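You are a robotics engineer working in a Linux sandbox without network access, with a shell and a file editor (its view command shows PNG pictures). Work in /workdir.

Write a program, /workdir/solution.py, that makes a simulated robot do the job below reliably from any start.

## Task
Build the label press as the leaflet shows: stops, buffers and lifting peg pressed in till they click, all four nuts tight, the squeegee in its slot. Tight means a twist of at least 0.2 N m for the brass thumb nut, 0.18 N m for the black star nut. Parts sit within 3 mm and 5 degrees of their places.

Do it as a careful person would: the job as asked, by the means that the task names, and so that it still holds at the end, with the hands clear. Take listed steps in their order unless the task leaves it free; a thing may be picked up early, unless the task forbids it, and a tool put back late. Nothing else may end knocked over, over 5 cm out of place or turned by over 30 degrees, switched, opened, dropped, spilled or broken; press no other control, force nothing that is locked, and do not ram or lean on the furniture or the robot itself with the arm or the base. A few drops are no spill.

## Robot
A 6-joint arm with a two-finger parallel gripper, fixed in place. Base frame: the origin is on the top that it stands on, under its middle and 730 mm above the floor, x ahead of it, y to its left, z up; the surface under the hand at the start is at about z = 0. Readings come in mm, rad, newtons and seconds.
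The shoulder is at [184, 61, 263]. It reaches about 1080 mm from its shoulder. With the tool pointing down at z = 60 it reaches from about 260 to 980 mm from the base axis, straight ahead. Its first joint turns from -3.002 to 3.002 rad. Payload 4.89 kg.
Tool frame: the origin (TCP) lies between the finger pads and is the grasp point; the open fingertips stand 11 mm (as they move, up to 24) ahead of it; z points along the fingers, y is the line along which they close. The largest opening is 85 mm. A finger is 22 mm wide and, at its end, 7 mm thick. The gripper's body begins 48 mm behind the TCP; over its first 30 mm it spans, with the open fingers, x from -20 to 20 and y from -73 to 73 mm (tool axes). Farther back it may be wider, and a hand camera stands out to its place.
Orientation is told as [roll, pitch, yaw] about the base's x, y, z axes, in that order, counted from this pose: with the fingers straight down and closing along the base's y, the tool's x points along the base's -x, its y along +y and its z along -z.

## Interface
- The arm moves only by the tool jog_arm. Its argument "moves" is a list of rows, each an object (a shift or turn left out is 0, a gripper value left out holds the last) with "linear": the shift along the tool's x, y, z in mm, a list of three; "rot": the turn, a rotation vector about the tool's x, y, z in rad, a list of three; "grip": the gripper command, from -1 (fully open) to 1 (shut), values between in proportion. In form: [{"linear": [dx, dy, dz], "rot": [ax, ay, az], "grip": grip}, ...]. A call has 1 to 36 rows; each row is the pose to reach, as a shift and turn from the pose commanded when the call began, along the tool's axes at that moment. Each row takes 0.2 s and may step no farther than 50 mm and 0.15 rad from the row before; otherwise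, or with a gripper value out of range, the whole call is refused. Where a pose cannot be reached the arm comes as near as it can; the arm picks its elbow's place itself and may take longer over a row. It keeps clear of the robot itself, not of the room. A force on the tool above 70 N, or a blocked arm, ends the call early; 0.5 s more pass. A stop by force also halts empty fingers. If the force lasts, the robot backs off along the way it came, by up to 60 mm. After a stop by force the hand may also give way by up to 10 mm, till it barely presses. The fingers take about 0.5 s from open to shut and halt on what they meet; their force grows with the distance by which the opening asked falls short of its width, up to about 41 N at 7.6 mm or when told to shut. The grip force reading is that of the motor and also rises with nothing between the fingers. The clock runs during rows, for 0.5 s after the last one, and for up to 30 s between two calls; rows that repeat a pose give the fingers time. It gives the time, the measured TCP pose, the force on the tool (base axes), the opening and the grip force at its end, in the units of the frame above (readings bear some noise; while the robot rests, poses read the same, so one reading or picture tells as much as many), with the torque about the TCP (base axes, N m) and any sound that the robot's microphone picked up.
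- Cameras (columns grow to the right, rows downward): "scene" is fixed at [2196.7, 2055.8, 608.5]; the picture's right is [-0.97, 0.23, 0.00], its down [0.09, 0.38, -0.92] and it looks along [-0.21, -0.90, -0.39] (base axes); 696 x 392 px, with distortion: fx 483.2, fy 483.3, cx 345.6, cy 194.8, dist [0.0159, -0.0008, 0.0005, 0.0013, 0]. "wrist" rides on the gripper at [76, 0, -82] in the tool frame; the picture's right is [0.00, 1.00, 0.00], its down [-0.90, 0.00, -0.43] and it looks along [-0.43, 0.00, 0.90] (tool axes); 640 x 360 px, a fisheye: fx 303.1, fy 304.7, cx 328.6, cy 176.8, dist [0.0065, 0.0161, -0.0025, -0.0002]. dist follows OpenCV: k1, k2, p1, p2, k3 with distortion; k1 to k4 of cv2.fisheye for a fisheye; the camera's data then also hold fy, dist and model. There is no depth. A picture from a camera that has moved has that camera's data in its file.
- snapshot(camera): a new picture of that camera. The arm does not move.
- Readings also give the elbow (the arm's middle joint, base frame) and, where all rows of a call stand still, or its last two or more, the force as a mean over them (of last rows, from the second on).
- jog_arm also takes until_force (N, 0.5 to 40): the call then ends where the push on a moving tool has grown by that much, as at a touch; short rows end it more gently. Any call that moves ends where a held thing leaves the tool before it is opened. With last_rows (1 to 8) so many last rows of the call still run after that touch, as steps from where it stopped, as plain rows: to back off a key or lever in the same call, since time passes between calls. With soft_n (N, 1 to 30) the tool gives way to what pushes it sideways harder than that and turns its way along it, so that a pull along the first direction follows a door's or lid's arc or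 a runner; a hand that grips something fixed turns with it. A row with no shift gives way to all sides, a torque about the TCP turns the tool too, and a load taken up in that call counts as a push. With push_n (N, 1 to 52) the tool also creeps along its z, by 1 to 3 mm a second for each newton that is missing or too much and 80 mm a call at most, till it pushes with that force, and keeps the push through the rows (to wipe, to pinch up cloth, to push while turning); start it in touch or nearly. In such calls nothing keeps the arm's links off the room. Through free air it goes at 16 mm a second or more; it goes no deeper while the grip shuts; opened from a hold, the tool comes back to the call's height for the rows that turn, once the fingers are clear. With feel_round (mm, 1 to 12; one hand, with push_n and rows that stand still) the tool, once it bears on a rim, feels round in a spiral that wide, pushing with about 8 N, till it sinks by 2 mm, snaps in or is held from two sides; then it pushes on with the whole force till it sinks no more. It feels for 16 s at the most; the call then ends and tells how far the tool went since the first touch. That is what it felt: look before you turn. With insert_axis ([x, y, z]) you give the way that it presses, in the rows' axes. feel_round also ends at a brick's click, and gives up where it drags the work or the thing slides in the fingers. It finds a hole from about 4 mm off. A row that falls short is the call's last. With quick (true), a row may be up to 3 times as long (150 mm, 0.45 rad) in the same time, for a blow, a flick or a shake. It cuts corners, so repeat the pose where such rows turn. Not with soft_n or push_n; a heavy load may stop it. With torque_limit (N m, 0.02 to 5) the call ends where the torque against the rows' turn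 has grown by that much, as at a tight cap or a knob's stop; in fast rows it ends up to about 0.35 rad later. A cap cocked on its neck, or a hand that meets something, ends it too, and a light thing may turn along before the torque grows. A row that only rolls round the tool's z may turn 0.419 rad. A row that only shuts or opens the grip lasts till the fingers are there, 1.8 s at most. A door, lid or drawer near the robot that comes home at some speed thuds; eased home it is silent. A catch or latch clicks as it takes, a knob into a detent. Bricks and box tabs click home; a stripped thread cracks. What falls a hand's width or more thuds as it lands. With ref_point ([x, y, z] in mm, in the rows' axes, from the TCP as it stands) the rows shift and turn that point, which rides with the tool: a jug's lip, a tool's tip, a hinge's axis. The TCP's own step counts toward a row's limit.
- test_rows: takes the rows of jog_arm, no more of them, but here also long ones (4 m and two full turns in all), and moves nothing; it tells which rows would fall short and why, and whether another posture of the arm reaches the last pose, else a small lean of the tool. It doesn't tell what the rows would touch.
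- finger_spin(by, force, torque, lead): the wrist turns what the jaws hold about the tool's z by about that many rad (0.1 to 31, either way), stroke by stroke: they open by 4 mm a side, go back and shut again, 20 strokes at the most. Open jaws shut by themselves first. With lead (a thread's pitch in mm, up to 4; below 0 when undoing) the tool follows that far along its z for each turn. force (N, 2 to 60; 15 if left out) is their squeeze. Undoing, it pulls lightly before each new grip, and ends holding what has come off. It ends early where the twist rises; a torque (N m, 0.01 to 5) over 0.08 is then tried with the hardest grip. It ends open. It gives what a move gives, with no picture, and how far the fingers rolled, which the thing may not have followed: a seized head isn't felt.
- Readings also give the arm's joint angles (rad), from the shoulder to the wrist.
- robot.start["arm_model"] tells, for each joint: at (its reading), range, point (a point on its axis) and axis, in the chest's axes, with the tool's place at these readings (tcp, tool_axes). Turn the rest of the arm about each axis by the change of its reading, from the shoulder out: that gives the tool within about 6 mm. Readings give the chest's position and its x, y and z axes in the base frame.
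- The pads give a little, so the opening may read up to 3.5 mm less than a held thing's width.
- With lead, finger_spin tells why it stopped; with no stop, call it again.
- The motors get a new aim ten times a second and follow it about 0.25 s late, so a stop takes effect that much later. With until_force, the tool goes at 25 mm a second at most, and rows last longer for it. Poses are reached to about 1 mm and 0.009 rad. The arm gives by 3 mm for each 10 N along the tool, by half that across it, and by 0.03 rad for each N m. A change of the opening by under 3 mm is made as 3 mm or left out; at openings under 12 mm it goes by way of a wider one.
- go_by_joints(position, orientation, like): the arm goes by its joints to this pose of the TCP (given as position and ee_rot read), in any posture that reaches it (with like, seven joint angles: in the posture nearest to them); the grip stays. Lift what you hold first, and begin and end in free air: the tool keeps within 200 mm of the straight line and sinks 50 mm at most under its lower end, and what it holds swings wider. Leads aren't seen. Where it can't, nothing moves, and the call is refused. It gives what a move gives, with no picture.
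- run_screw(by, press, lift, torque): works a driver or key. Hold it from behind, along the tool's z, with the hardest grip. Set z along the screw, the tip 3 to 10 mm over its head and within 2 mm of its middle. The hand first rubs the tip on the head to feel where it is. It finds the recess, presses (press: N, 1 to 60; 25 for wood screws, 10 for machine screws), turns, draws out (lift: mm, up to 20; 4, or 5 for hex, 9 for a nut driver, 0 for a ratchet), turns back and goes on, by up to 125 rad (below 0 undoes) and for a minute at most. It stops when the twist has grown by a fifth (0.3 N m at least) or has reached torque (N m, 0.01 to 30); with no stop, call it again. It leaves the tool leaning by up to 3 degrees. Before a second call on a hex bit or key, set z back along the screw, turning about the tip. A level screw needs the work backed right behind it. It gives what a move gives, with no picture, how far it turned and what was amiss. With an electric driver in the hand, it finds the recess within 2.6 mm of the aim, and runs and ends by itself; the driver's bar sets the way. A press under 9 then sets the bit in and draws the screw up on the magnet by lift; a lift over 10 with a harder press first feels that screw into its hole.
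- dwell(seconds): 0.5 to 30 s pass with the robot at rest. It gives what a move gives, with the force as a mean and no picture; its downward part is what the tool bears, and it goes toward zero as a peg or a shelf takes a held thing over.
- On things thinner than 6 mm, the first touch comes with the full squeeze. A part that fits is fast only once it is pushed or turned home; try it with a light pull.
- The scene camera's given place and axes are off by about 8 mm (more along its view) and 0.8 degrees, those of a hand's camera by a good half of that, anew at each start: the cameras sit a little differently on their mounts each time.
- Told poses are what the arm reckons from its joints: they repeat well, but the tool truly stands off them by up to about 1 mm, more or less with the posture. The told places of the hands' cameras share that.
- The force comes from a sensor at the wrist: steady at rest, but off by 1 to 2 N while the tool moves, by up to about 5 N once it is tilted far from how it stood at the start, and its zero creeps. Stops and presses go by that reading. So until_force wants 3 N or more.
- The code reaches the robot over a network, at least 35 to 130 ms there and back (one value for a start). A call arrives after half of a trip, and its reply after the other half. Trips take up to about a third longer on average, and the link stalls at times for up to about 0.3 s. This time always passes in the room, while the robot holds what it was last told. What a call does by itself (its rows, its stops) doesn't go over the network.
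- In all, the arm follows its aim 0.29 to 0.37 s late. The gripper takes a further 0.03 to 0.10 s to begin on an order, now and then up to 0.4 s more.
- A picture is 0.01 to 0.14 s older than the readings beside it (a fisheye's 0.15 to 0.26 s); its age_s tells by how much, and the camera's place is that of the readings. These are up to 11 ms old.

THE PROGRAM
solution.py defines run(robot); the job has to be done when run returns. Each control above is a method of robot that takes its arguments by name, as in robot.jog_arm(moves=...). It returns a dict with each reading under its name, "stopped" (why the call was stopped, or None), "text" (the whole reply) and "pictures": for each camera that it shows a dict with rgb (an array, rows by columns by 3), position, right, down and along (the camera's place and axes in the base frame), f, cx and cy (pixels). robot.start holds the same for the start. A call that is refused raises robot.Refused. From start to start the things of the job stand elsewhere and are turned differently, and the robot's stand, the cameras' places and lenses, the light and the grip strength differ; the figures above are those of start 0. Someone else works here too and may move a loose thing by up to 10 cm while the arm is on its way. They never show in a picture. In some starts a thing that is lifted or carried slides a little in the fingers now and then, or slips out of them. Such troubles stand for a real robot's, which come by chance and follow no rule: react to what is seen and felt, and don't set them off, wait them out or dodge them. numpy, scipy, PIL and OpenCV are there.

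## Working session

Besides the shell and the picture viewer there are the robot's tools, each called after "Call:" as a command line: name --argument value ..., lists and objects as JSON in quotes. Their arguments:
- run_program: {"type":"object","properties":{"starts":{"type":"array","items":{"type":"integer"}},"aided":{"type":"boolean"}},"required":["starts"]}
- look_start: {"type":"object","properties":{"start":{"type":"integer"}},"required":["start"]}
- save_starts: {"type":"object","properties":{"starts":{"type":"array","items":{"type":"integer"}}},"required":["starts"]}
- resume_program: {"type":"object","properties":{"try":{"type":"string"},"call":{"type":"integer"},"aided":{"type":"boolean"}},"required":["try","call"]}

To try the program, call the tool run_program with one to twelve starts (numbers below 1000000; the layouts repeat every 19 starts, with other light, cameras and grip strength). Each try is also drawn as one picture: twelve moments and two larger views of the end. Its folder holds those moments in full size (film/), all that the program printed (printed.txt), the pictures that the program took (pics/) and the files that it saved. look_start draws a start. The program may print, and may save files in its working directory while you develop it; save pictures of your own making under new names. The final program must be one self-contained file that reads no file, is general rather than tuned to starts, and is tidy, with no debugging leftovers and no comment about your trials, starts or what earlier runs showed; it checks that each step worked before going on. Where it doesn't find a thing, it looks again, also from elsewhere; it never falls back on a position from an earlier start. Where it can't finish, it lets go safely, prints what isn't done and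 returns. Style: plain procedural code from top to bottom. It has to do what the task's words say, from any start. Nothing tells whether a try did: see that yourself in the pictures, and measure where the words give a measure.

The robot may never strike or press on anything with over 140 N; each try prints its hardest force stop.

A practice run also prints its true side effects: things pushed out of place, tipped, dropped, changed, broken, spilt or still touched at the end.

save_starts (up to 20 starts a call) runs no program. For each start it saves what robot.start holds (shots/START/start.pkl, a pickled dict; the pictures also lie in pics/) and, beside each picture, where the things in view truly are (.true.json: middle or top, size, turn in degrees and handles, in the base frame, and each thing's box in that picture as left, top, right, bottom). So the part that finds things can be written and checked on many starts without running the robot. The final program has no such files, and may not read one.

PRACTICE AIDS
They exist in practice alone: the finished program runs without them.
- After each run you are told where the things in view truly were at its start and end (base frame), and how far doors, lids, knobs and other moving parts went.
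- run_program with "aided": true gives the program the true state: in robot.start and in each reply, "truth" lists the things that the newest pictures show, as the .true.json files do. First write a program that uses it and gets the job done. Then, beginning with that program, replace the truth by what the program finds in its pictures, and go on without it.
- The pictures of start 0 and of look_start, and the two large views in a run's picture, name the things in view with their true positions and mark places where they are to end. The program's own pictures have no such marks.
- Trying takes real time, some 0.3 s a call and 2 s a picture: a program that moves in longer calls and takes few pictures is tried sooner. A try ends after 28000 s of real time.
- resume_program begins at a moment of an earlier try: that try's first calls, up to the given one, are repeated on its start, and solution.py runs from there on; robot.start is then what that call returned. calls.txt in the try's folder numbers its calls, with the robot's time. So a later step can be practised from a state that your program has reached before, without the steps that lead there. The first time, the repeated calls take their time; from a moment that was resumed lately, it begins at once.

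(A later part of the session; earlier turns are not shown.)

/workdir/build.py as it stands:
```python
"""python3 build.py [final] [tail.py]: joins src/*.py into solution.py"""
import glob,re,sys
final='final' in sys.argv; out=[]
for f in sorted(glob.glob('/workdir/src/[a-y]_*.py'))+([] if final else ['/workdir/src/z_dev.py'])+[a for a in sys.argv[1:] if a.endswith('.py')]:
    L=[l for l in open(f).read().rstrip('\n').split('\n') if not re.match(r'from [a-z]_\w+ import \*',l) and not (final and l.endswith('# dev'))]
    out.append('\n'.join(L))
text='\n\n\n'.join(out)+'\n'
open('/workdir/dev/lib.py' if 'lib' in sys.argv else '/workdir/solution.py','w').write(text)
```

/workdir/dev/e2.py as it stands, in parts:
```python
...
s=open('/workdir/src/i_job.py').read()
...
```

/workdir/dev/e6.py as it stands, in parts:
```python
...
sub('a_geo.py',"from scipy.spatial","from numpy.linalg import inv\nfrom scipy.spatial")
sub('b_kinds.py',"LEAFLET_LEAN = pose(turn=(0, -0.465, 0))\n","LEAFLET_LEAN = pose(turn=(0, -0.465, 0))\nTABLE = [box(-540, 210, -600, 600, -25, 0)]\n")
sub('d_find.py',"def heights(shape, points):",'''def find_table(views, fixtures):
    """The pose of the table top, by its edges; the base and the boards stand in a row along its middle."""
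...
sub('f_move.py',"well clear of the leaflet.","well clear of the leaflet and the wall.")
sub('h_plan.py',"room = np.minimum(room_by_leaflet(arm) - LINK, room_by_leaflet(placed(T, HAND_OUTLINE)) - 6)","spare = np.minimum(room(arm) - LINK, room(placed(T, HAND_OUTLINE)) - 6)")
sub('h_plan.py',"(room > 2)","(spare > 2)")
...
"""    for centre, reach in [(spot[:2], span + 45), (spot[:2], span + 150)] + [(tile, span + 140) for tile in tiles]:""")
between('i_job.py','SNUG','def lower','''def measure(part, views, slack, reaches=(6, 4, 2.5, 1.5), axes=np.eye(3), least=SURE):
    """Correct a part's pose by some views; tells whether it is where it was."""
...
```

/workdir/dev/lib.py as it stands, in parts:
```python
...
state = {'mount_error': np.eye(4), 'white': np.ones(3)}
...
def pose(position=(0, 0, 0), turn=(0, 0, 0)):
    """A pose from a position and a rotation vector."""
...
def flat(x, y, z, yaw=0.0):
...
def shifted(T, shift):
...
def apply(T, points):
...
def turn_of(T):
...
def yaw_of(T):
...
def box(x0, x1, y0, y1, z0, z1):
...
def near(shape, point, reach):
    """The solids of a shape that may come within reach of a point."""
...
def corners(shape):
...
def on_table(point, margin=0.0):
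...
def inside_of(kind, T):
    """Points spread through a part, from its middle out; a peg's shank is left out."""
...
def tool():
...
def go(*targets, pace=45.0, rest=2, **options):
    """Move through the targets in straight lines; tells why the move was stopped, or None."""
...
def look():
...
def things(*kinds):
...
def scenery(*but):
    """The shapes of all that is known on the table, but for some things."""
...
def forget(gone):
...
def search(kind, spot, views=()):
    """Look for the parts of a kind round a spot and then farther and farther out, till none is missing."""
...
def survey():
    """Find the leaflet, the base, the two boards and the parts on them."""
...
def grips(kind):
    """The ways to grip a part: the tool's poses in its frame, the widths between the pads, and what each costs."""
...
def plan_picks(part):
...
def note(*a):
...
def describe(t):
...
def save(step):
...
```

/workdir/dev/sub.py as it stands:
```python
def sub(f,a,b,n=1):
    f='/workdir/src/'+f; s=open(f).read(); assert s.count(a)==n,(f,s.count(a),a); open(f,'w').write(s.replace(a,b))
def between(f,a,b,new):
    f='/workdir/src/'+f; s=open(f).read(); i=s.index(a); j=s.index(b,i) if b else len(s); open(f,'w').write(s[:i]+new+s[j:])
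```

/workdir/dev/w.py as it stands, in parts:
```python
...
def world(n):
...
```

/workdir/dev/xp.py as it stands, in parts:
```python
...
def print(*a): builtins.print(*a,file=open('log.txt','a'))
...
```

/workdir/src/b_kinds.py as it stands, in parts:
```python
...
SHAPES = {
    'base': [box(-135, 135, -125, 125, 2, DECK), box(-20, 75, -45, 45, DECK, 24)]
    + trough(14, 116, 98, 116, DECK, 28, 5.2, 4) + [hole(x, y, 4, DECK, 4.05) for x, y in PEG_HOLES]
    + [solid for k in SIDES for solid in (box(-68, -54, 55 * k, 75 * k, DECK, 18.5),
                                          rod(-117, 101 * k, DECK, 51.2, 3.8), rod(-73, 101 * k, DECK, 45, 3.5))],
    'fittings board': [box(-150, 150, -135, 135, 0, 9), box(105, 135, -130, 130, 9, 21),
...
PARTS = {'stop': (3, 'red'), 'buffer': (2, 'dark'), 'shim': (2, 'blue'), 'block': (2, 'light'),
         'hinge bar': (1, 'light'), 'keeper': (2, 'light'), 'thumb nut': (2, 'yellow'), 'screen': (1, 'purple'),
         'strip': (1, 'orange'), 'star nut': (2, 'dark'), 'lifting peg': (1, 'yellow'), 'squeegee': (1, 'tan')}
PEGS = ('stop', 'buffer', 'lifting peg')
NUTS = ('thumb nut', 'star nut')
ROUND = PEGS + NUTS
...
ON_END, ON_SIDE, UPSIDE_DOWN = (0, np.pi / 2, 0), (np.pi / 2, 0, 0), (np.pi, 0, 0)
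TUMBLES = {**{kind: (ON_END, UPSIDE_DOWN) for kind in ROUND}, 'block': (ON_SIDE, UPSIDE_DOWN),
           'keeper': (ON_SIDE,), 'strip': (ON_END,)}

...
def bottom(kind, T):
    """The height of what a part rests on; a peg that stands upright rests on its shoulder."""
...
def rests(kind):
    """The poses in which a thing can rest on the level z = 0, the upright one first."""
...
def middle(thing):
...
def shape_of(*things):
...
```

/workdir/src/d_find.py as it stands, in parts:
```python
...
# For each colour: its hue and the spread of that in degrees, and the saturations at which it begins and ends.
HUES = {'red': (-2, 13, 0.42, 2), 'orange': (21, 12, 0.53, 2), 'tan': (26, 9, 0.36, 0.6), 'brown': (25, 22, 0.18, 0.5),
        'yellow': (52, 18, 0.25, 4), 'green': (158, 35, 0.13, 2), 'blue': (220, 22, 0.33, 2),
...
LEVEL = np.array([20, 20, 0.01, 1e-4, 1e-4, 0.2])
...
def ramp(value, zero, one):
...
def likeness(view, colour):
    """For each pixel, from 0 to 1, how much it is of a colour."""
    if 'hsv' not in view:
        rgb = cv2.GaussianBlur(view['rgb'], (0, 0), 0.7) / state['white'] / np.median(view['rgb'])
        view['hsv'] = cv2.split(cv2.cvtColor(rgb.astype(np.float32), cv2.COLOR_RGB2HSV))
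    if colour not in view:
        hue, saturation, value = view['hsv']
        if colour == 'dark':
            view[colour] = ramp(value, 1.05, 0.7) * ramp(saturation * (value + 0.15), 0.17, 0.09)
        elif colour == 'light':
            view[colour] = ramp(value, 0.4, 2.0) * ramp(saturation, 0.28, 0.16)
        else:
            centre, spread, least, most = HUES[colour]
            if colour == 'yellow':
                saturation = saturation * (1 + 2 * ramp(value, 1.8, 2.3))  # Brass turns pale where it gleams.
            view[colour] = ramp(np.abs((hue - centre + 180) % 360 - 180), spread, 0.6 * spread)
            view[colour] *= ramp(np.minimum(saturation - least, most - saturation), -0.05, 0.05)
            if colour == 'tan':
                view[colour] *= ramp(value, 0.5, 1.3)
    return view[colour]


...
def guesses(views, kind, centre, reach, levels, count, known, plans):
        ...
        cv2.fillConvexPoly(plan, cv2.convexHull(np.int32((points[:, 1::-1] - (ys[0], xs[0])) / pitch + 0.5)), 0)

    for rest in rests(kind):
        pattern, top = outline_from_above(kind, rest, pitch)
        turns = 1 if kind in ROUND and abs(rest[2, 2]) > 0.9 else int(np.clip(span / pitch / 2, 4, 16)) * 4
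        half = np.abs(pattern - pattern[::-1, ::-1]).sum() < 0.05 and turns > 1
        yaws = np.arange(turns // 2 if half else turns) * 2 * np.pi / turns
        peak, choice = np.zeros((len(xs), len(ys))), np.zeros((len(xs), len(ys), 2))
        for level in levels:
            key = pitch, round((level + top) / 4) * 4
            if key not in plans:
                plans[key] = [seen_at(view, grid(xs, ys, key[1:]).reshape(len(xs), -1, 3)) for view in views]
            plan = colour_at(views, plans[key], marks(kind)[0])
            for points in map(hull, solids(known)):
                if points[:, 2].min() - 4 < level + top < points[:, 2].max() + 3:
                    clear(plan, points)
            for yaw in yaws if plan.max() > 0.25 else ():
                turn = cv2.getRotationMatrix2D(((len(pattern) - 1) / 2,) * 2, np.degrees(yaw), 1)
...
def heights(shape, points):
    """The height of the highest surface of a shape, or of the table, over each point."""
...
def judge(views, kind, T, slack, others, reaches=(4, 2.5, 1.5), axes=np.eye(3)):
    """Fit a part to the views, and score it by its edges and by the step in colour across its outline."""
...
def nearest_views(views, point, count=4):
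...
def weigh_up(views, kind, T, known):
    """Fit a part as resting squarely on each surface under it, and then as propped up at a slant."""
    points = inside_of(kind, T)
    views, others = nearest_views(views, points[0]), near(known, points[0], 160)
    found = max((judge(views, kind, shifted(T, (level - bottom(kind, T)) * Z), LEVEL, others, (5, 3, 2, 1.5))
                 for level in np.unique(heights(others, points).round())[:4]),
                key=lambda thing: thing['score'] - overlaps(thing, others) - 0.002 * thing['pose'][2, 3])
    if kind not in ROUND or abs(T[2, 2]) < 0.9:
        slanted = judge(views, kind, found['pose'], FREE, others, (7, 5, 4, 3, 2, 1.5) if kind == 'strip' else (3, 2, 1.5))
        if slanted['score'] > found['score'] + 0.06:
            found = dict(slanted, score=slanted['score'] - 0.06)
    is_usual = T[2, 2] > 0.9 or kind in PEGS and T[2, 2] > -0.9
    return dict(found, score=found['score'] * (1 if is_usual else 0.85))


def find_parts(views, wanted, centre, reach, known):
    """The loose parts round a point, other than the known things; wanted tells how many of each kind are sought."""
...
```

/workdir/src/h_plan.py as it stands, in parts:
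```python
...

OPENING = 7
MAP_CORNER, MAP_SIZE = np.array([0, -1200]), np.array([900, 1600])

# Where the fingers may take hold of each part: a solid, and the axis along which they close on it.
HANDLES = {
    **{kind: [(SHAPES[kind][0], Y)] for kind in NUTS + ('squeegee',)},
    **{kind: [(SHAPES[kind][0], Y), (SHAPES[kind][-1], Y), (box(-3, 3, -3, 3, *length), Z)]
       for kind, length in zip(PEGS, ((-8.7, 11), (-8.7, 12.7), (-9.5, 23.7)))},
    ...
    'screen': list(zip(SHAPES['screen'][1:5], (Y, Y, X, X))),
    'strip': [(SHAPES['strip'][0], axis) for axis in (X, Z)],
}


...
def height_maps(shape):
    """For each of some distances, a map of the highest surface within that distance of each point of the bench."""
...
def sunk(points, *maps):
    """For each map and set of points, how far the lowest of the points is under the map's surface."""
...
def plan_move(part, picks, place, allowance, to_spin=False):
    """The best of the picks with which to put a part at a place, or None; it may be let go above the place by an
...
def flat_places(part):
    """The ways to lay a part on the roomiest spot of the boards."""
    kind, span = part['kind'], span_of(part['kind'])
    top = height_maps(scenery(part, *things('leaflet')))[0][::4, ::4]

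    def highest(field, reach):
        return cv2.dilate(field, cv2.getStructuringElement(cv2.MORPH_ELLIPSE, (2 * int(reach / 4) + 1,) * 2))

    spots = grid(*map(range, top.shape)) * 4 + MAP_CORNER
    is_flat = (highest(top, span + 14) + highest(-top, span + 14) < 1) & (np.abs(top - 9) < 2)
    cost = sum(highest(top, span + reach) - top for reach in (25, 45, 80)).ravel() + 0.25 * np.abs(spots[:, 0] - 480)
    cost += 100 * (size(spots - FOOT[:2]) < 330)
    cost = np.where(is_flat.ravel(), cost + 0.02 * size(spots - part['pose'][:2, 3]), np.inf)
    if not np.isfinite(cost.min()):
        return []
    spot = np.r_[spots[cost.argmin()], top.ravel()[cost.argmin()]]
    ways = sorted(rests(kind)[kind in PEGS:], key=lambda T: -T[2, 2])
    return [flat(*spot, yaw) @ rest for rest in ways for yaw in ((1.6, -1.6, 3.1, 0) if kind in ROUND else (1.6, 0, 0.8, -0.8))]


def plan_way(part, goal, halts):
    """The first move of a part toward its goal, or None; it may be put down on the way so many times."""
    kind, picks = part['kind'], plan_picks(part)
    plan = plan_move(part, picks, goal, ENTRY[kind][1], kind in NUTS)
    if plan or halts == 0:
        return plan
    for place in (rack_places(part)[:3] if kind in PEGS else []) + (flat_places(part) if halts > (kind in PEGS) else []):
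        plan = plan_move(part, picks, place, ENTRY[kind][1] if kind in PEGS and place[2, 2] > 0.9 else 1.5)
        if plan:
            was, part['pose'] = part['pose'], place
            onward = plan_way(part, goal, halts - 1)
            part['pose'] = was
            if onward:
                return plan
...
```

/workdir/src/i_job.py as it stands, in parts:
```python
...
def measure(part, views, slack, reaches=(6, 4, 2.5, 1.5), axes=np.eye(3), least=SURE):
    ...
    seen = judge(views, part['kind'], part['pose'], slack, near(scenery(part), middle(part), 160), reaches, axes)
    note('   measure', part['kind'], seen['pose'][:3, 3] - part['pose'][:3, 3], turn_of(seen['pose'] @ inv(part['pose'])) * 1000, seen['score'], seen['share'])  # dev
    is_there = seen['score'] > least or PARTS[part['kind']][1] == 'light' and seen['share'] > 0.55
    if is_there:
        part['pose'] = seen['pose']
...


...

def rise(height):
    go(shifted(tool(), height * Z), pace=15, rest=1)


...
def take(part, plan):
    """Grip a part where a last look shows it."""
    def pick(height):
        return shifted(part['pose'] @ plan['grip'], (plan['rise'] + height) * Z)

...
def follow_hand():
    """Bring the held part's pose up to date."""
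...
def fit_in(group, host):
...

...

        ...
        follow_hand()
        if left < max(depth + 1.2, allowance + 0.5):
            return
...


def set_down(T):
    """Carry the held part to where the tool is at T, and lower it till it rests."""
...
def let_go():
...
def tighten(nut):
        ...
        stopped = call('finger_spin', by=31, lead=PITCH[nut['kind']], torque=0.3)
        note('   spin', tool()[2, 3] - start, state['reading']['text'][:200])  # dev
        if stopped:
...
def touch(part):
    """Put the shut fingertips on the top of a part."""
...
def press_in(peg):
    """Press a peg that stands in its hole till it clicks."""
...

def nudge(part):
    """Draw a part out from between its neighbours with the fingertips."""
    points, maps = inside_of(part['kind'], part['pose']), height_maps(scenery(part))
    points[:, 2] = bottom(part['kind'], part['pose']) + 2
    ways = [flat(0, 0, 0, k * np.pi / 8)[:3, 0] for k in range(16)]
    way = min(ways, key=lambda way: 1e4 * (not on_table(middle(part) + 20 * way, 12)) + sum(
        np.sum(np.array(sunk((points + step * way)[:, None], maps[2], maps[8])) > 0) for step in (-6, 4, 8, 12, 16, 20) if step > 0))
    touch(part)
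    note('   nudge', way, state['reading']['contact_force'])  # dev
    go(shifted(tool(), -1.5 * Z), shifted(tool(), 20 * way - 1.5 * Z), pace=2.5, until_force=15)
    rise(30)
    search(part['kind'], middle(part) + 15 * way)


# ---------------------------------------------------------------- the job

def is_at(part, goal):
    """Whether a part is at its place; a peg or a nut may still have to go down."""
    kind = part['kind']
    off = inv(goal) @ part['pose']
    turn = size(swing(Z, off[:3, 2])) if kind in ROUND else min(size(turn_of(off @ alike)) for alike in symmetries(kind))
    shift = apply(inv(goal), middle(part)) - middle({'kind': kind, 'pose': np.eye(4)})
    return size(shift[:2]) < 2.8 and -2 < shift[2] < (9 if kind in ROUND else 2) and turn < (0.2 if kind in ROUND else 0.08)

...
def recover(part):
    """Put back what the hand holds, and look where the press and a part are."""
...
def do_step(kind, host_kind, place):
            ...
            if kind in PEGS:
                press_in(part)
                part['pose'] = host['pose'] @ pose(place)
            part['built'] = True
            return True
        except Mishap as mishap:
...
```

```bash
cd /workdir/dev && python3 - <<'E'
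from sub import *
sub('d_find.py',"'tan': (26, 9, 0.36, 0.6)","'tan': (26, 9, 0.45, 0.66)")
sub('d_find.py',"ramp(value, 0.5, 1.3)","ramp(value, 0.3, 0.9)")
sub('d_find.py',"    if kind not in ROUND or abs(T[2, 2]) < 0.9:\n","    if kind not in ROUND + ('squeegee',) or abs(T[2, 2]) < 0.9:\n")
sub('b_kinds.py',"'keeper': (ON_SIDE,), 'strip': (ON_END,)}","'keeper': (ON_SIDE,), 'strip': (ON_END,), 'squeegee': (ON_SIDE, ON_END)}")
E
cat > q2.py <<'E'
from w import *
for n in range(19,38):
    V=world(n); sq=things('squeegee')
    b=things('screen board')[0]
    forget(sq)
    t=time.time(); f=find_parts(V[17:],{'squeegee':1},b['pose'][:2,3],(270,280),state['things'])
    print(n,[(describe(s),(inv(b['pose'])@s['pose'])[:3,3].round(1)) for s in f],round(time.time()-t,1),np.array(sorted([round(a['score'],2) for a in state['all']])[::-1][:4]))
E
python3 q2.py
```

```text
19 [('squeegee [ 354.1 -531.4   46.3] yaw 3 tilt 0 score 0.59 sh 0.75', array([-80.6, 104.7,   9. ]))] 4.9 [0.59 0.09 0.07 0.07]
20 [] 4.7 [0.21 0.08 0.07 0.06]
21 [('squeegee [ 387.6 -699.7   46.3] yaw 168 tilt 0 score 0.54 sh 0.72', array([-52.8,  30.4,   9. ]))] 4.5 [0.54 0.07 0.06 0.03]
22 [] 5.3 [0.3  0.19 0.18 0.14]
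23 [('squeegee [ 371.7 -656.7   46.3] yaw -3 tilt 0 score 0.62 sh 0.77', array([-79.4, 105.7,   9. ]))] 5.5 [0.62 0.1  0.07 0.06]
24 [] 5.5 [0.23 0.13 0.1  0.09]
25 [] 5.2 [0.27 0.06 0.06 0.04]
26 [] 5.2 [0.21 0.2  0.12 0.1 ]
27 [('squeegee [ 386.9 -660.    46.3] yaw 149 tilt 0 score 0.60 sh 0.72', array([ -8.8, 126.2,   9. ]))] 4.4 [0.6  0.21 0.19 0.15]
28 [('squeegee [ 321.3 -655.9   46.3] yaw 170 tilt 0 score 0.36 sh 0.45', array([-78. , 105.5,   9. ]))] 5.1 [0.36 0.25 0.2  0.17]
29 [('squeegee [ 356.3 -632.9   60.3] yaw -0 tilt 0 score 0.49 sh 0.60', array([-86.1, 107.3,  23. ]))] 4.2 [0.49 0.2  0.19 0.17]
30 [('squeegee [ 334.5 -556.5   46.3] yaw 12 tilt 0 score 0.59 sh 0.78', array([-113.3,   77. ,    9. ]))] 5.0 [0.59 0.14 0.13 0.09]
31 [('squeegee [ 391.4 -653.6   46.3] yaw -1 tilt 0 score 0.63 sh 0.80', array([-32. , 120.2,   9. ]))] 4.5 [0.63 0.2  0.17 0.12]
32 [('squeegee [ 380.1 -684.7   46.3] yaw 6 tilt 0 score 0.70 sh 0.82', array([-56.7,  80.3,   9. ]))] 4.7 [0.7  0.09 0.08 0.07]
33 [('squeegee [ 418.7 -677.1   46.3] yaw 23 tilt 0 score 0.54 sh 0.68', array([-10.9,  95.9,   9. ]))] 4.6 [0.54 0.12 0.11 0.1 ]
34 [('squeegee [ 355.1 -523.5   46.3] yaw 3 tilt 0 score 0.42 sh 0.61', array([-86.1, 104.3,   9. ]))] 4.7 [0.42 0.09 0.08 0.08]
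35 [('squeegee [ 354.3 -631.6   60.3] yaw -0 tilt 0 score 0.42 sh 0.55', array([-88. , 107.2,  23. ]))] 4.2 [0.42 0.17 0.12 0.12]
36 [('squeegee [ 373.9 -628.7   46.3] yaw 135 tilt 0 score 0.61 sh 0.72', array([-18.3,  59.4,   9. ]))] 4.3 [0.61 0.12 0.1  0.06]
37 [] 5.5 [0.16 0.08 0.04 0.04]
```

```bash
cd /workdir/dev && python3 - <<'E'
from sub import *
sub('d_find.py',"        for level in levels:\n","        for level in levels[:2] if kind == 'squeegee' else levels:\n")
sub('d_find.py',"LEVEL, others, (5, 3, 2, 1.5))\n","LEVEL, others, reaches)\n")
sub('d_find.py',"    views, others = nearest_views(views, points[0]), near(known, points[0], 160)\n","    views, others = nearest_views(views, points[0]), near(known, points[0], 160)\n    reaches = (10, 7, 5, 3, 2, 1.5) if kind == 'squeegee' else (5, 3, 2, 1.5)\n")
E
python3 q2.py
```

```text
19 [('squeegee [ 354.1 -531.4   46.3] yaw 3 tilt 0 score 0.59 sh 0.75', array([-80.6, 104.8,   9. ]))] 3.0 [0.59 0.07 0.07 0.07]
20 [('squeegee [ 337.1 -597.1   46.3] yaw 5 tilt 0 score 0.54 sh 0.65', array([-80.3, 105.1,   9. ]))] 2.8 [0.54 0.11 0.09 0.06]
21 [('squeegee [ 387.6 -699.7   46.3] yaw 168 tilt 0 score 0.54 sh 0.72', array([-52.8,  30.4,   9. ]))] 2.8 [0.54 0.12 0.07 0.03]
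22 [('squeegee [ 361.6 -633.9   46.3] yaw -0 tilt 0 score 0.48 sh 0.58', array([-79.3, 105. ,   9. ]))] 2.5 [0.48 0.18 0.16 0.16]
23 [('squeegee [ 371.7 -656.7   46.3] yaw -3 tilt 0 score 0.62 sh 0.76', array([-79.4, 105.7,   9. ]))] 2.8 [0.62 0.09 0.06 0.06]
24 [('squeegee [ 358.4 -671.2   46.3] yaw -0 tilt 0 score 0.48 sh 0.60', array([-79.4, 105. ,   9. ]))] 2.7 [0.48 0.14 0.09 0.09]
25 [('squeegee [ 302.3 -654.    46.3] yaw 5 tilt 0 score 0.50 sh 0.59', array([-80. , 105.3,   9. ]))] 3.2 [0.5  0.16 0.1  0.09]
26 [('squeegee [ 370.5 -625.7   46.3] yaw -3 tilt 0 score 0.34 sh 0.42', array([-72.1, 104.4,   9. ]))] 2.6 [0.34 0.19 0.15 0.14]
27 [('squeegee [ 386.9 -660.    46.3] yaw 149 tilt 0 score 0.60 sh 0.72', array([ -8.8, 126.1,   9. ]))] 3.0 [0.6  0.25 0.19 0.19]
28 [('squeegee [ 318.8 -655.8   46.3] yaw 172 tilt 0 score 0.48 sh 0.58', array([-80.5, 105.2,   9. ]))] 2.8 [0.48 0.17 0.14 0.13]
29 [('squeegee [ 363.2 -634.9   46.3] yaw 0 tilt 0 score 0.66 sh 0.76', array([-79.2, 105.3,   9. ]))] 2.8 [0.66 0.17 0.16 0.15]
30 [('squeegee [ 334.5 -556.5   46.3] yaw 12 tilt 0 score 0.58 sh 0.78', array([-113.3,   77. ,    9. ]))] 2.6 [0.58 0.14 0.1  0.09]
31 [('squeegee [ 391.4 -653.6   46.3] yaw -1 tilt 0 score 0.63 sh 0.79', array([-32. , 120.2,   9. ]))] 2.5 [0.63 0.18 0.18 0.17]
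32 [('squeegee [ 380.  -684.7   46.3] yaw 6 tilt 0 score 0.70 sh 0.81', array([-56.7,  80.3,   9. ]))] 2.6 [0.7  0.1  0.09 0.09]
33 [('squeegee [ 417.8 -677.6   46.3] yaw 23 tilt 0 score 0.58 sh 0.71', array([-11.8,  95.4,   9. ]))] 2.5 [0.58 0.21 0.19 0.16]
34 [('squeegee [ 360.7 -523.2   46.3] yaw 3 tilt 0 score 0.58 sh 0.75', array([-80.5, 104.4,   9. ]))] 3.0 [0.58 0.11 0.11 0.09]
35 [('squeegee [ 363.4 -633.5   46.3] yaw 0 tilt 0 score 0.58 sh 0.71', array([-78.9, 105.3,   9. ]))] 2.6 [0.58 0.15 0.12 0.11]
36 [('squeegee [ 373.9 -628.7   46.3] yaw 135 tilt 0 score 0.59 sh 0.70', array([-18.2,  59.5,   9. ]))] 2.4 [0.59 0.59 0.06 0.05]
37 [('squeegee [ 371.9 -556.7   46.3] yaw -3 tilt 0 score 0.56 sh 0.68', array([-79. , 104.9,   9. ]))] 2.7 [0.56 0.18 0.14 0.13]
```

```bash
cd /workdir/dev && python3 - <<'E'
from sub import *
between('d_find.py',"    reaches = (10, 7, 5, 3, 2, 1.5) if kind","                key=lambda thing: thing['score'] - overlaps","""    reaches, slides = ((10, 7, 5, 3, 2, 1.5), (0, -8, 8)) if kind == 'squeegee' else ((5, 3, 2, 1.5), (0,))
    starts = [shifted(T, (*slide * T[:2, 0], level - bottom(kind, T)))
              for level in np.unique(heights(others, points).round())[:4] for slide in slides]
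    found = max((judge(views, kind, start, LEVEL, others, reaches) for start in starts),
""")
E
python3 q2.py | cut -c1-130 | sed -n '4p;6,10p'; cat > q6.py <<'E'
from w import *
for n in range(19,38):
    V=world(n); s=things('strip')[0]; b=things('screen board')[0]
    forget(things('hinge bar','screen'))
    t=time.time(); c=plan_picks(s)[0]+grips('strip')[2]; t=time.time()-t
    P=corners(shape_of(s)); q=apply(inv(b['pose']),P); e=apply(inv(state['table']),P)
    print(n,describe(s),'gap to board',(q[:,0].min()-170).round(1),(np.sort(q[:,0])[2]-170).round(1),'y',q[:,1].mean().round(),'centre to edge',(210-e[:,0].mean()).round(1),'pick',c.min().round(1),round(t,2))
E
python3 q6.py
```

```text
22 [('squeegee [ 361.6 -633.9   46.3] yaw -0 tilt 0 score 0.48 sh 0.58', array([-79.3, 105. ,   9. ]))] 3.7 [0.48 0.18 0.16 0.16]
24 [('squeegee [ 359.  -671.3   46.3] yaw -1 tilt 0 score 0.49 sh 0.61', array([-78.8, 105. ,   9. ]))] 3.9 [0.49 0.14 0.11 0.09]
25 [('squeegee [ 302.3 -654.1   46.3] yaw 5 tilt 0 score 0.51 sh 0.60', array([-79.9, 105.2,   9. ]))] 5.0 [0.51 0.16 0.1  0.09]
26 [('squeegee [ 363.7 -625.3   46.3] yaw -3 tilt 0 score 0.47 sh 0.54', array([-78.9, 104.4,   9. ]))] 4.1 [0.47 0.19 0.15 0.14]
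27 [('squeegee [ 386.9 -660.    46.3] yaw 149 tilt 0 score 0.61 sh 0.73', array([ -8.8, 126.2,   9. ]))] 4.7 [0.61 0.25 0.19 0.19]
28 [('squeegee [ 318.8 -655.8   46.3] yaw 172 tilt 0 score 0.48 sh 0.58', array([-80.5, 105.2,   9. ]))] 4.3 [0.48 0.17 0.14 0.14]
19 strip [ 632.4 -596.3    6. ] yaw 5 tilt 0 score 0.79 sh 0.91 gap to board 11.8 15.2 y 24.0 centre to edge 20.0 pick 2.6 0.55
20 strip [ 603.3 -677.4   14.1] yaw -4 tilt 8 score 0.78 sh 0.89 gap to board -14.3 5.4 y 0.0 centre to edge 47.7 pick 0.8 0.11
21 strip [ 590.9 -726.9   21. ] yaw 1 tilt 0 score 0.74 sh 0.81 gap to board -30.2 -29.8 y 1.0 centre to edge 60.6 pick 0.6 0.17
22 strip [ 592.9 -702.3   19.4] yaw 169 tilt 5 score 0.79 sh 0.91 gap to board -41.7 -22.1 y 37.0 centre to edge 56.6 pick 0.6 0.15
23 strip [ 626.3 -731.6   11. ] yaw 164 tilt 16 score 0.76 sh 0.89 gap to board -19.1 -0.4 y 42.0 centre to edge 23.9 pick 6.9 0.09
24 strip [ 614.7 -738.9    9.2] yaw -0 tilt 34 score 0.86 sh 0.93 gap to board -3.2 1.3 y 39.0 centre to edge 36.5 pick inf 0.04
25 strip [ 540.9 -691.6   20.6] yaw 14 tilt 5 score 0.64 sh 0.78 gap to board -37.1 -17.3 y 45.0 centre to edge 59.1 pick 0.7 0.16
26 strip [ 594.  -796.7   20.7] yaw 15 tilt 6 score 0.62 sh 0.77 gap to board -43.3 -24.3 y -55.0 centre to edge 56.2 pick 1.5 0.18
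27 strip [ 554.6 -773.9   21. ] yaw 4 tilt 0 score 0.78 sh 0.85 gap to board -30.2 -29.9 y 0.0 centre to edge 45.0 pick 0.8 0.17
28 strip [ 553.4 -743.1   20.7] yaw 8 tilt 8 score 0.77 sh 0.90 gap to board -36.4 -17.2 y 54.0 centre to edge 46.2 pick 1.2 0.16
29 strip [ 591.2 -707.7   19.5] yaw 6 tilt 4 score 0.80 sh 0.92 gap to board -38.8 -24.0 y 32.0 centre to edge 60.3 pick 0.7 0.15
30 strip [ 622.5 -624.    17. ] yaw 13 tilt 24 score 0.79 sh 0.93 gap to board -20.0 -2.4 y 28.0 centre to edge 28.5 pick 1.6 0.18
31 strip [ 623.9 -756.7    4. ] yaw 11 tilt 0 score 0.96 sh 0.98 gap to board 1.2 9.1 y -12.0 centre to edge 26.4 pick inf 0.03
32 strip [ 588.4 -761.    21. ] yaw 1 tilt 0 score 0.88 sh 0.93 gap to board -29.8 -29.8 y 0.0 centre to edge 61.2 pick 0.8 0.17
33 strip [ 619.8 -741.2    4. ] yaw -3 tilt 0 score 0.86 sh 0.90 gap to board 2.7 14.1 y 26.0 centre to edge 30.4 pick inf 0.04
34 strip [ 595.8 -617.    21. ] yaw 3 tilt 0 score 0.90 sh 0.93 gap to board -30.1 -29.7 y -0.0 centre to edge 55.7 pick 0.4 0.18
35 strip [ 609.1 -598.3   13.4] yaw 177 tilt 6 score 0.84 sh 0.95 gap to board -17.3 -9.1 y 140.0 centre to edge 41.9 pick 0.6 0.14
36 strip [ 573.5 -586.5   10. ] yaw -9 tilt 90 score 0.84 sh 1.00 gap to board 5.6 9.3 y 101.0 centre to edge 27.0 pick 1.8 0.14
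37 strip [ 595.8 -672.4   21. ] yaw -3 tilt 0 score 0.81 sh 0.89 gap to board -29.7 -29.6 y 0.0 centre to edge 54.2 pick 0.4 0.17
```

```bash
cd /workdir/dev && python3 - <<'E'
from sub import *
f='i_job.py'
sub(f,"""    is_there = seen['score'] > least or PARTS[part['kind']][1] == 'light' and seen['share'] > 0.55
""","""    is_there = seen['score'] > least or seen['contrast'] > 0.55 or PARTS[part['kind']][1] == 'light' and seen['share'] > 0.55
""")
sub(f,"turn_of(seen['pose'] @ inv(part['pose'])) * 1000, seen['score'], seen['share'])","turn_of(seen['pose'] @ inv(part['pose'])) * 1000, seen['score'], seen['share'], seen['contrast'])")
sub(f,"""def rise(height):
    go(shifted(tool(), height * Z), pace=15, rest=1)
""","""def over_grip(T, height):
    \"\"\"The pose by some height over T from which the pads slide down to T in their own planes.\"\"\"
    up = Z - T[2, 1] * T[:3, 1]
    return shifted(T, height * up / up[2])


def rise(height):
    go(over_grip(tool(), height), pace=15, rest=1)
""")
sub(f,"return shifted(part['pose'] @ plan['grip'], (plan['rise'] + height) * Z)","return over_grip(part['pose'] @ plan['grip'], plan['rise'] + height)")
sub(f,"if left < max(depth + 1.2, allowance + 0.5):","if left < (entry - 2.2 if kind in PEGS else max(depth + 1.2, allowance + 0.5)):")
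sub(f,"state['reading']['text'][:200])","str(stopped)[:60])")
between(f,"def nudge(part):","# ---------------------------------------------------------------- the job",'''def nudge(part):
    """Draw a part out from between its neighbours with the fingertips."""
    points, maps = inside_of(part['kind'], part['pose']), height_maps(scenery(part))
    points[:, 2] = bottom(part['kind'], part['pose']) + 2

    def hemmed_in(shift):
        way = np.concatenate([points + t * shift for t in (0.25, 0.5, 0.75, 1)])
        return (3, 1, 1) @ np.sum(np.array(sunk(way[:, None], maps[0], maps[4], maps[8])) > 0, 1)

    shifts = [length * flat(0, 0, 0, k * np.pi / 8)[:3, 0] for length in (12, 17, 22) for k in range(16)]
    shift = min(shifts, key=lambda shift: (not on_table(middle(part) + shift, 12), hemmed_in(shift)))
    touch(part)
    note('   nudge', shift, state['reading']['contact_force'], tool()[:3, 3])  # dev
    go(shifted(tool(), shift), pace=2, push_n=8)
    note('   nudged', state['reading']['contact_force'], tool()[:3, 3])  # dev
    rise(30)
    search(part['kind'], middle(part) + shift)


''')
sub(f,"-2 < shift[2] < (9 if kind in ROUND else 2)","-4 < shift[2] < (9 if kind in ROUND else 4)")
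sub(f,"""                press_in(part)
                part['pose'] = host['pose'] @ pose(place)
""","""                press_in(part)
            if kind not in NUTS:
                part['pose'] = shifted(part['pose'], (middle({'kind': kind, 'pose': goal}) - middle(part)) * Z)
""")
f='h_plan.py'
sub(f,"""    ways = sorted(rests(kind)[kind in PEGS:], key=lambda T: -T[2, 2])
""","""    ways = sorted(rests(kind)[kind in PEGS:], key=lambda T: -T[2, 2]) if kind != 'strip' else [np.eye(4), TOPPLING]
""")
sub(f,"""            onward = plan_way(part, goal, halts - 1)
""","""            onward = kind == 'strip' or plan_way(part, goal, halts - 1)
""")
sub(f,"OPENING = 7\n","OPENING = 7\nTOPPLING = pose((0, 0, 8.3), (0, 0.97, 0))  # The strip, let go so, falls from its edge onto its face.\n")
sub(f,"    **{kind: [(SHAPES[kind][0], Y)] for kind in NUTS + ('squeegee',)},\n","    **{kind: [(SHAPES[kind][0], Y)] for kind in NUTS},\n")
sub(f,"    'strip': [(SHAPES['strip'][0], axis) for axis in (X, Z)],\n","    'strip': [(SHAPES['strip'][0], axis) for axis in (X, Z)],\n    'squeegee': [(SHAPES['squeegee'][0], Y), (box(-44.4, 44.4, -7.2, 7.2, 0, 58), Z)],\n")
E
cat > t_strip.py <<'E'
def run(robot):
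    state.update(robot=robot, reading=robot.start, things=[])
    survey(); save(0)
    strip_test()
def strip_test():
    for _ in range(5):
        try:
            part=things('strip')[0]
            picks=plan_picks(part); cost=(picks[0]+grips('strip')[2]).min()
            note('strip', describe(part), cost)
            plan=plan_move(part,picks,flat(*middle(part)[:2],45,yaw_of(part['pose'])),1) if abs(part['pose'][2,2])>.5 else plan_way(part,flat(450,-400,45),2)
            if plan is None: nudge(part); continue
            take(part,plan)
            if abs(part['pose'][2,2])>.5:
                rise(30); look(); follow_hand(); note('held'); set_down(state['held']['from']); let_go(); break
            set_down(shifted(plan['place'] @ plan['turn'] @ inv(state['held']['hold']), plan['lift'] * Z)); look(); let_go(); look(); search('strip',middle(part))
        except Mishap as m:
            note('MISHAP',m); recover(part)
E
cd .. && python3 build.py dev/t_strip.py && python3 -c "import solution"
```

```text
(no output)
```

Call:
run_program --starts '[23,24,31,33,36]'

```text
start 23: the program ran to its end; ended at 234 s after 127 calls; force stops 0; side effects: none; picture: runs/026_start23/film.png
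truly, at the start (base frame, mm): press base middle [442.0, -439.0, 26.0], turned 90.0 degrees; blue shim middle [417.0, -229.0, 20.0], turned 90.0 degrees; white bearing block middle [330.0, -194.0, 16.0], turned 180.0 degrees; keeper plate middle [417.0, -109.0, 21.0], turned 90.0 degrees; blue shim middle [417.0, -169.0, 20.0], turned 90.0 degrees; white bearing block middle [330.0, -84.0, 16.0], turned 180.0 degrees; keeper plate middle [417.0, -49.0, 21.0], turned 90.0 degrees; hinge bar middle [539.0, -860.0, 31.0], turned 83.0 degrees; label screen middle [361.0, -849.0, 18.0], turned 109.0 degrees; orange clamp strip middle [626.0, -731.0, 11.0], turned -105.0 degrees; small squeegee middle [371.0, -656.0, 38.0], turned 88.0 degrees; red lay stop middle [493.0, -199.0, 16.0], turned -61.0 degrees; red lay stop middle [475.0, -160.0, 16.0], turned 105.0 degrees; red lay stop middle [341.0, -263.0, 16.0], turned 170.0 degrees; black buffer middle [524.0, -72.0, 18.0], turned 164.0 degrees; black buffer middle [562.0, -73.0, 23.0], turned 90.0 degrees
truly, at the end (base frame, mm): press base middle [442.0, -439.0, 26.0], turned 90.0 degrees; blue shim middle [417.0, -229.0, 20.0], turned 90.0 degrees; white bearing block middle [330.0, -194.0, 16.0], turned 180.0 degrees; keeper plate middle [417.0, -109.0, 21.0], turned 90.0 degrees; blue shim middle [417.0, -169.0, 20.0], turned 90.0 degrees; white bearing block middle [330.0, -84.0, 16.0], turned 180.0 degrees; keeper plate middle [417.0, -49.0, 21.0], turned 90.0 degrees; hinge bar middle [539.0, -860.0, 31.0], turned 83.0 degrees; label screen middle [361.0, -849.0, 18.0], turned 109.0 degrees; orange clamp strip middle [638.0, -736.0, 8.0], turned -105.0 degrees; small squeegee middle [371.0, -656.0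, 38.0], turned 88.0 degrees; screen board middle [447.0, -764.0, 12.0], turned 88.0 degrees

start 24: the program ran to its end; ended at 167 s after 80 calls; force stops 0; side effects: none; picture: runs/026_start24/film.png
truly, at the start (base frame, mm): press base middle [442.0, -439.0, 26.0], turned 90.0 degrees; blue shim middle [417.0, -229.0, 19.0], turned 90.0 degrees; white bearing block middle [323.0, -238.0, 16.0], turned -68.0 degrees; keeper plate middle [417.0, -109.0, 21.0], turned 90.0 degrees; blue shim middle [417.0, -169.0, 19.0], turned 90.0 degrees; white bearing block middle [314.0, -56.0, 16.0], turned 0.0 degrees; keeper plate middle [417.0, -49.0, 21.0], turned 90.0 degrees; hinge bar middle [531.0, -749.0, 31.0], turned -98.0 degrees; label screen middle [313.0, -847.0, 18.0], turned 154.0 degrees; orange clamp strip middle [614.0, -739.0, 9.0], turned -91.0 degrees; small squeegee middle [358.0, -671.0, 38.0], turned 89.0 degrees; red lay stop middle [532.0, -233.0, 16.0], turned -168.0 degrees; red lay stop middle [478.0, -266.0, 16.0], turned 110.0 degrees; red lay stop middle [562.0, -161.0, 22.0], turned 90.0 degrees; black buffer middle [354.0, -89.0, 18.0], turned 0.0 degrees; black buffer middle [334.0, -160.0, 18.0], turned 0.0 degrees
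truly, at the end (base frame, mm): press base middle [442.0, -439.0, 26.0], turned 90.0 degrees; white bearing block middle [314.0, -56.0, 16.0], turned 0.0 degrees; hinge bar middle [531.0, -749.0, 31.0], turned -98.0 degrees; label screen middle [313.0, -847.0, 18.0], turned 154.0 degrees; orange clamp strip middle [639.0, -741.0, 4.0], turned -89.0 degrees; small squeegee middle [358.0, -671.0, 38.0], turned 89.0 degrees; screen board middle [437.0, -777.0, 11.0], turned 89.0 degrees

start 31: the program crashed; ended at 265 s after 146 calls; force stops 0; side effects: none; picture: runs/026_start31/film.png
truly, at the start (base frame, mm): press base middle [442.0, -439.0, 26.0], turned 90.0 degrees; blue shim middle [417.0, -229.0, 20.0], turned 90.0 degrees; white bearing block middle [320.0, -155.0, 16.0], turned -73.0 degrees; keeper plate middle [417.0, -109.0, 21.0], turned 90.0 degrees; blue shim middle [417.0, -169.0, 20.0], turned 90.0 degrees; white bearing block middle [329.0, -12.0, 16.0], turned -107.0 degrees; keeper plate middle [417.0, -49.0, 21.0], turned 90.0 degrees; hinge bar middle [548.0, -786.0, 31.0], turned 97.0 degrees; label screen middle [375.0, -816.0, 18.0], turned 97.0 degrees; orange clamp strip middle [624.0, -756.0, 4.0], turned -80.0 degrees; small squeegee middle [392.0, -653.0, 38.0], turned -91.0 degrees; red lay stop middle [526.0, -166.0, 16.0], turned -152.0 degrees; red lay stop middle [562.0, -205.0, 22.0], turned 90.0 degrees; red lay stop middle [428.0, -269.0, 16.0], turned -33.0 degrees; black buffer middle [483.0, -176.0, 18.0], turned -149.0 degrees; black buffer middle [538.0, -70.0, 18.0], turned -16.0 degrees
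truly, at the end (base frame, mm): press base middle [442.0, -439.0, 26.0], turned 90.0 degrees; blue shim middle [417.0, -229.0, 20.0], turned 90.0 degrees; white bearing block middle [320.0, -155.0, 16.0], turned -73.0 degrees; keeper plate middle [417.0, -109.0, 21.0], turned 90.0 degrees; blue shim middle [417.0, -169.0, 20.0], turned 90.0 degrees; white bearing block middle [329.0, -12.0, 16.0], turned -107.0 degrees; keeper plate middle [417.0, -49.0, 21.0], turned 90.0 degrees; hinge bar middle [548.0, -786.0, 31.0], turned 97.0 degrees; label screen middle [375.0, -816.0, 18.0], turned 97.0 degrees; orange clamp strip middle [624.0, -756.0, 4.0], turned -80.0 degrees; small squeegee middle [392.0, -653.0, 38.0], turned -91.0 degrees; red lay stop middle [428.0, -269.0, 16.0], turned -33.0 degrees; black buffer middle [483.0, -176.0, 18.0], turned -149.0 degrees; black buffer middle [538.0, -70.0, 18.0], turned -16.0 degrees; brass thumb nut middle [500.0, -229.0, 17.0], turned 90.0 degrees; brass thumb nut middle [320.0, -261.0, 17.0], turned 96.0 degrees
Traceback (most recent call last):
  File "solution.py", line 1521, in run
    strip_test()
    ~~~~~~~~~~^^
  File "solution.py", line 1525, in strip_test
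    part=things('strip')[0]
         ~~~~~~~~~~~~~~~^^^
IndexError: list index out of range

start 33: the program ran to its end; ended at 173 s after 80 calls; force stops 0; side effects: none; picture: runs/026_start33/film.png
truly, at the start (base frame, mm): press base middle [442.0, -439.0, 26.0], turned 90.0 degrees; blue shim middle [417.0, -229.0, 20.0], turned 90.0 degrees; white bearing block middle [330.0, -194.0, 16.0], turned 180.0 degrees; keeper plate middle [417.0, -109.0, 21.0], turned 90.0 degrees; blue shim middle [417.0, -169.0, 20.0], turned 90.0 degrees; white bearing block middle [326.0, -109.0, 16.0], turned -77.0 degrees; keeper plate middle [417.0, -49.0, 21.0], turned 90.0 degrees; hinge bar middle [515.0, -770.0, 31.0], turned 92.0 degrees; label screen middle [327.0, -854.0, 18.0], turned -153.0 degrees; orange clamp strip middle [620.0, -741.0, 4.0], turned 87.0 degrees; small squeegee middle [418.0, -677.0, 38.0], turned 113.0 degrees; red lay stop middle [441.0, -263.0, 16.0], turned 138.0 degrees; red lay stop middle [487.0, -213.0, 16.0], turned -143.0 degrees; black buffer middle [368.0, -269.0, 18.0], turned -76.0 degrees; black buffer middle [562.0, -73.0, 23.0], turned 90.0 degrees; brass thumb nut middle [501.0, -256.0, 17.0], turned -151.0 degrees
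truly, at the end (base frame, mm): press base middle [442.0, -439.0, 26.0], turned 90.0 degrees; blue shim middle [417.0, -229.0, 20.0], turned 90.0 degrees; white bearing block middle [330.0, -194.0, 16.0], turned 180.0 degrees; keeper plate middle [417.0, -109.0, 21.0], turned 90.0 degrees; blue shim middle [417.0, -169.0, 20.0], turned 90.0 degrees; white bearing block middle [326.0, -109.0, 16.0], turned -77.0 degrees; keeper plate middle [417.0, -49.0, 21.0], turned 90.0 degrees; hinge bar middle [515.0, -770.0, 31.0], turned 92.0 degrees; label screen middle [327.0, -854.0, 18.0], turned -153.0 degrees; orange clamp strip middle [638.0, -742.0, 4.0], turned 88.0 degrees; small squeegee middle [418.0, -677.0, 38.0], turned 113.0 degrees; brass thumb nut middle [483.0, -146.0, 17.0], turned -82.0 degrees; black star nut middle [508.0, -96.0, 17.0], turned 134.0 degrees; black star nut middle [489.0, -12.0, 17.0], turned -133.0 degrees; screen board middle [432.0, -772.0, 12.0], turned 92.0 degrees

start 36: the program ran to its end; ended at 211 s after 109 calls; force stops 0; side effects: none; picture: runs/026_start36/film.png
truly, at the start (base frame, mm): press base middle [392.0, -389.0, 26.0], turned 90.0 degrees; blue shim middle [363.0, -181.0, 20.0], turned 93.0 degrees; white bearing block middle [275.0, -215.0, 16.0], turned 114.0 degrees; keeper plate middle [358.0, -62.0, 21.0], turned 93.0 degrees; blue shim middle [361.0, -122.0, 20.0], turned 93.0 degrees; white bearing block middle [269.0, -40.0, 16.0], turned -177.0 degrees; keeper plate middle [355.0, -2.0, 21.0], turned 93.0 degrees; hinge bar middle [475.0, -689.0, 31.0], turned 90.0 degrees; label screen middle [307.0, -813.0, 18.0], turned -24.0 degrees; orange clamp strip middle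 [574.0, -587.0, 10.0], turned -91.0 degrees; small squeegee middle [374.0, -630.0, 38.0], turned -135.0 degrees; red lay stop middle [507.0, -151.0, 22.0], turned -14.0 degrees; red lay stop middle [475.0, -72.0, 16.0], turned -91.0 degrees; red lay stop middle [505.0, -107.0, 22.0], turned 93.0 degrees; black buffer middle [503.0, -63.0, 23.0], turned 93.0 degrees; black buffer middle [501.0, -19.0, 23.0], turned 93.0 degrees
truly, at the end (base frame, mm): press base middle [392.0, -389.0, 26.0], turned 90.0 degrees; blue shim middle [363.0, -181.0, 20.0], turned 93.0 degrees; white bearing block middle [275.0, -215.0, 16.0], turned 114.0 degrees; keeper plate middle [358.0, -62.0, 21.0], turned 93.0 degrees; blue shim middle [361.0, -122.0, 20.0], turned 93.0 degrees; white bearing block middle [269.0, -40.0, 16.0], turned -177.0 degrees; keeper plate middle [355.0, -2.0, 21.0], turned 93.0 degrees; hinge bar middle [475.0, -689.0, 31.0], turned 90.0 degrees; label screen middle [307.0, -813.0, 18.0], turned -24.0 degrees; orange clamp strip middle [585.0, -542.0, 10.0], turned -91.0 degrees; small squeegee middle [374.0, -630.0, 38.0], turned -135.0 degrees; red lay stop middle [507.0, -151.0, 22.0], turned -14.0 degrees; red lay stop middle [475.0, -72.0, 16.0], turned -91.0 degrees; red lay stop middle [505.0, -107.0, 22.0], turned 93.0 degrees; black buffer middle [503.0, -63.0, 23.0], turned 93.0 degrees; brass thumb nut middle [446.0, -178.0, 17.0], turned 93.0 degrees
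```

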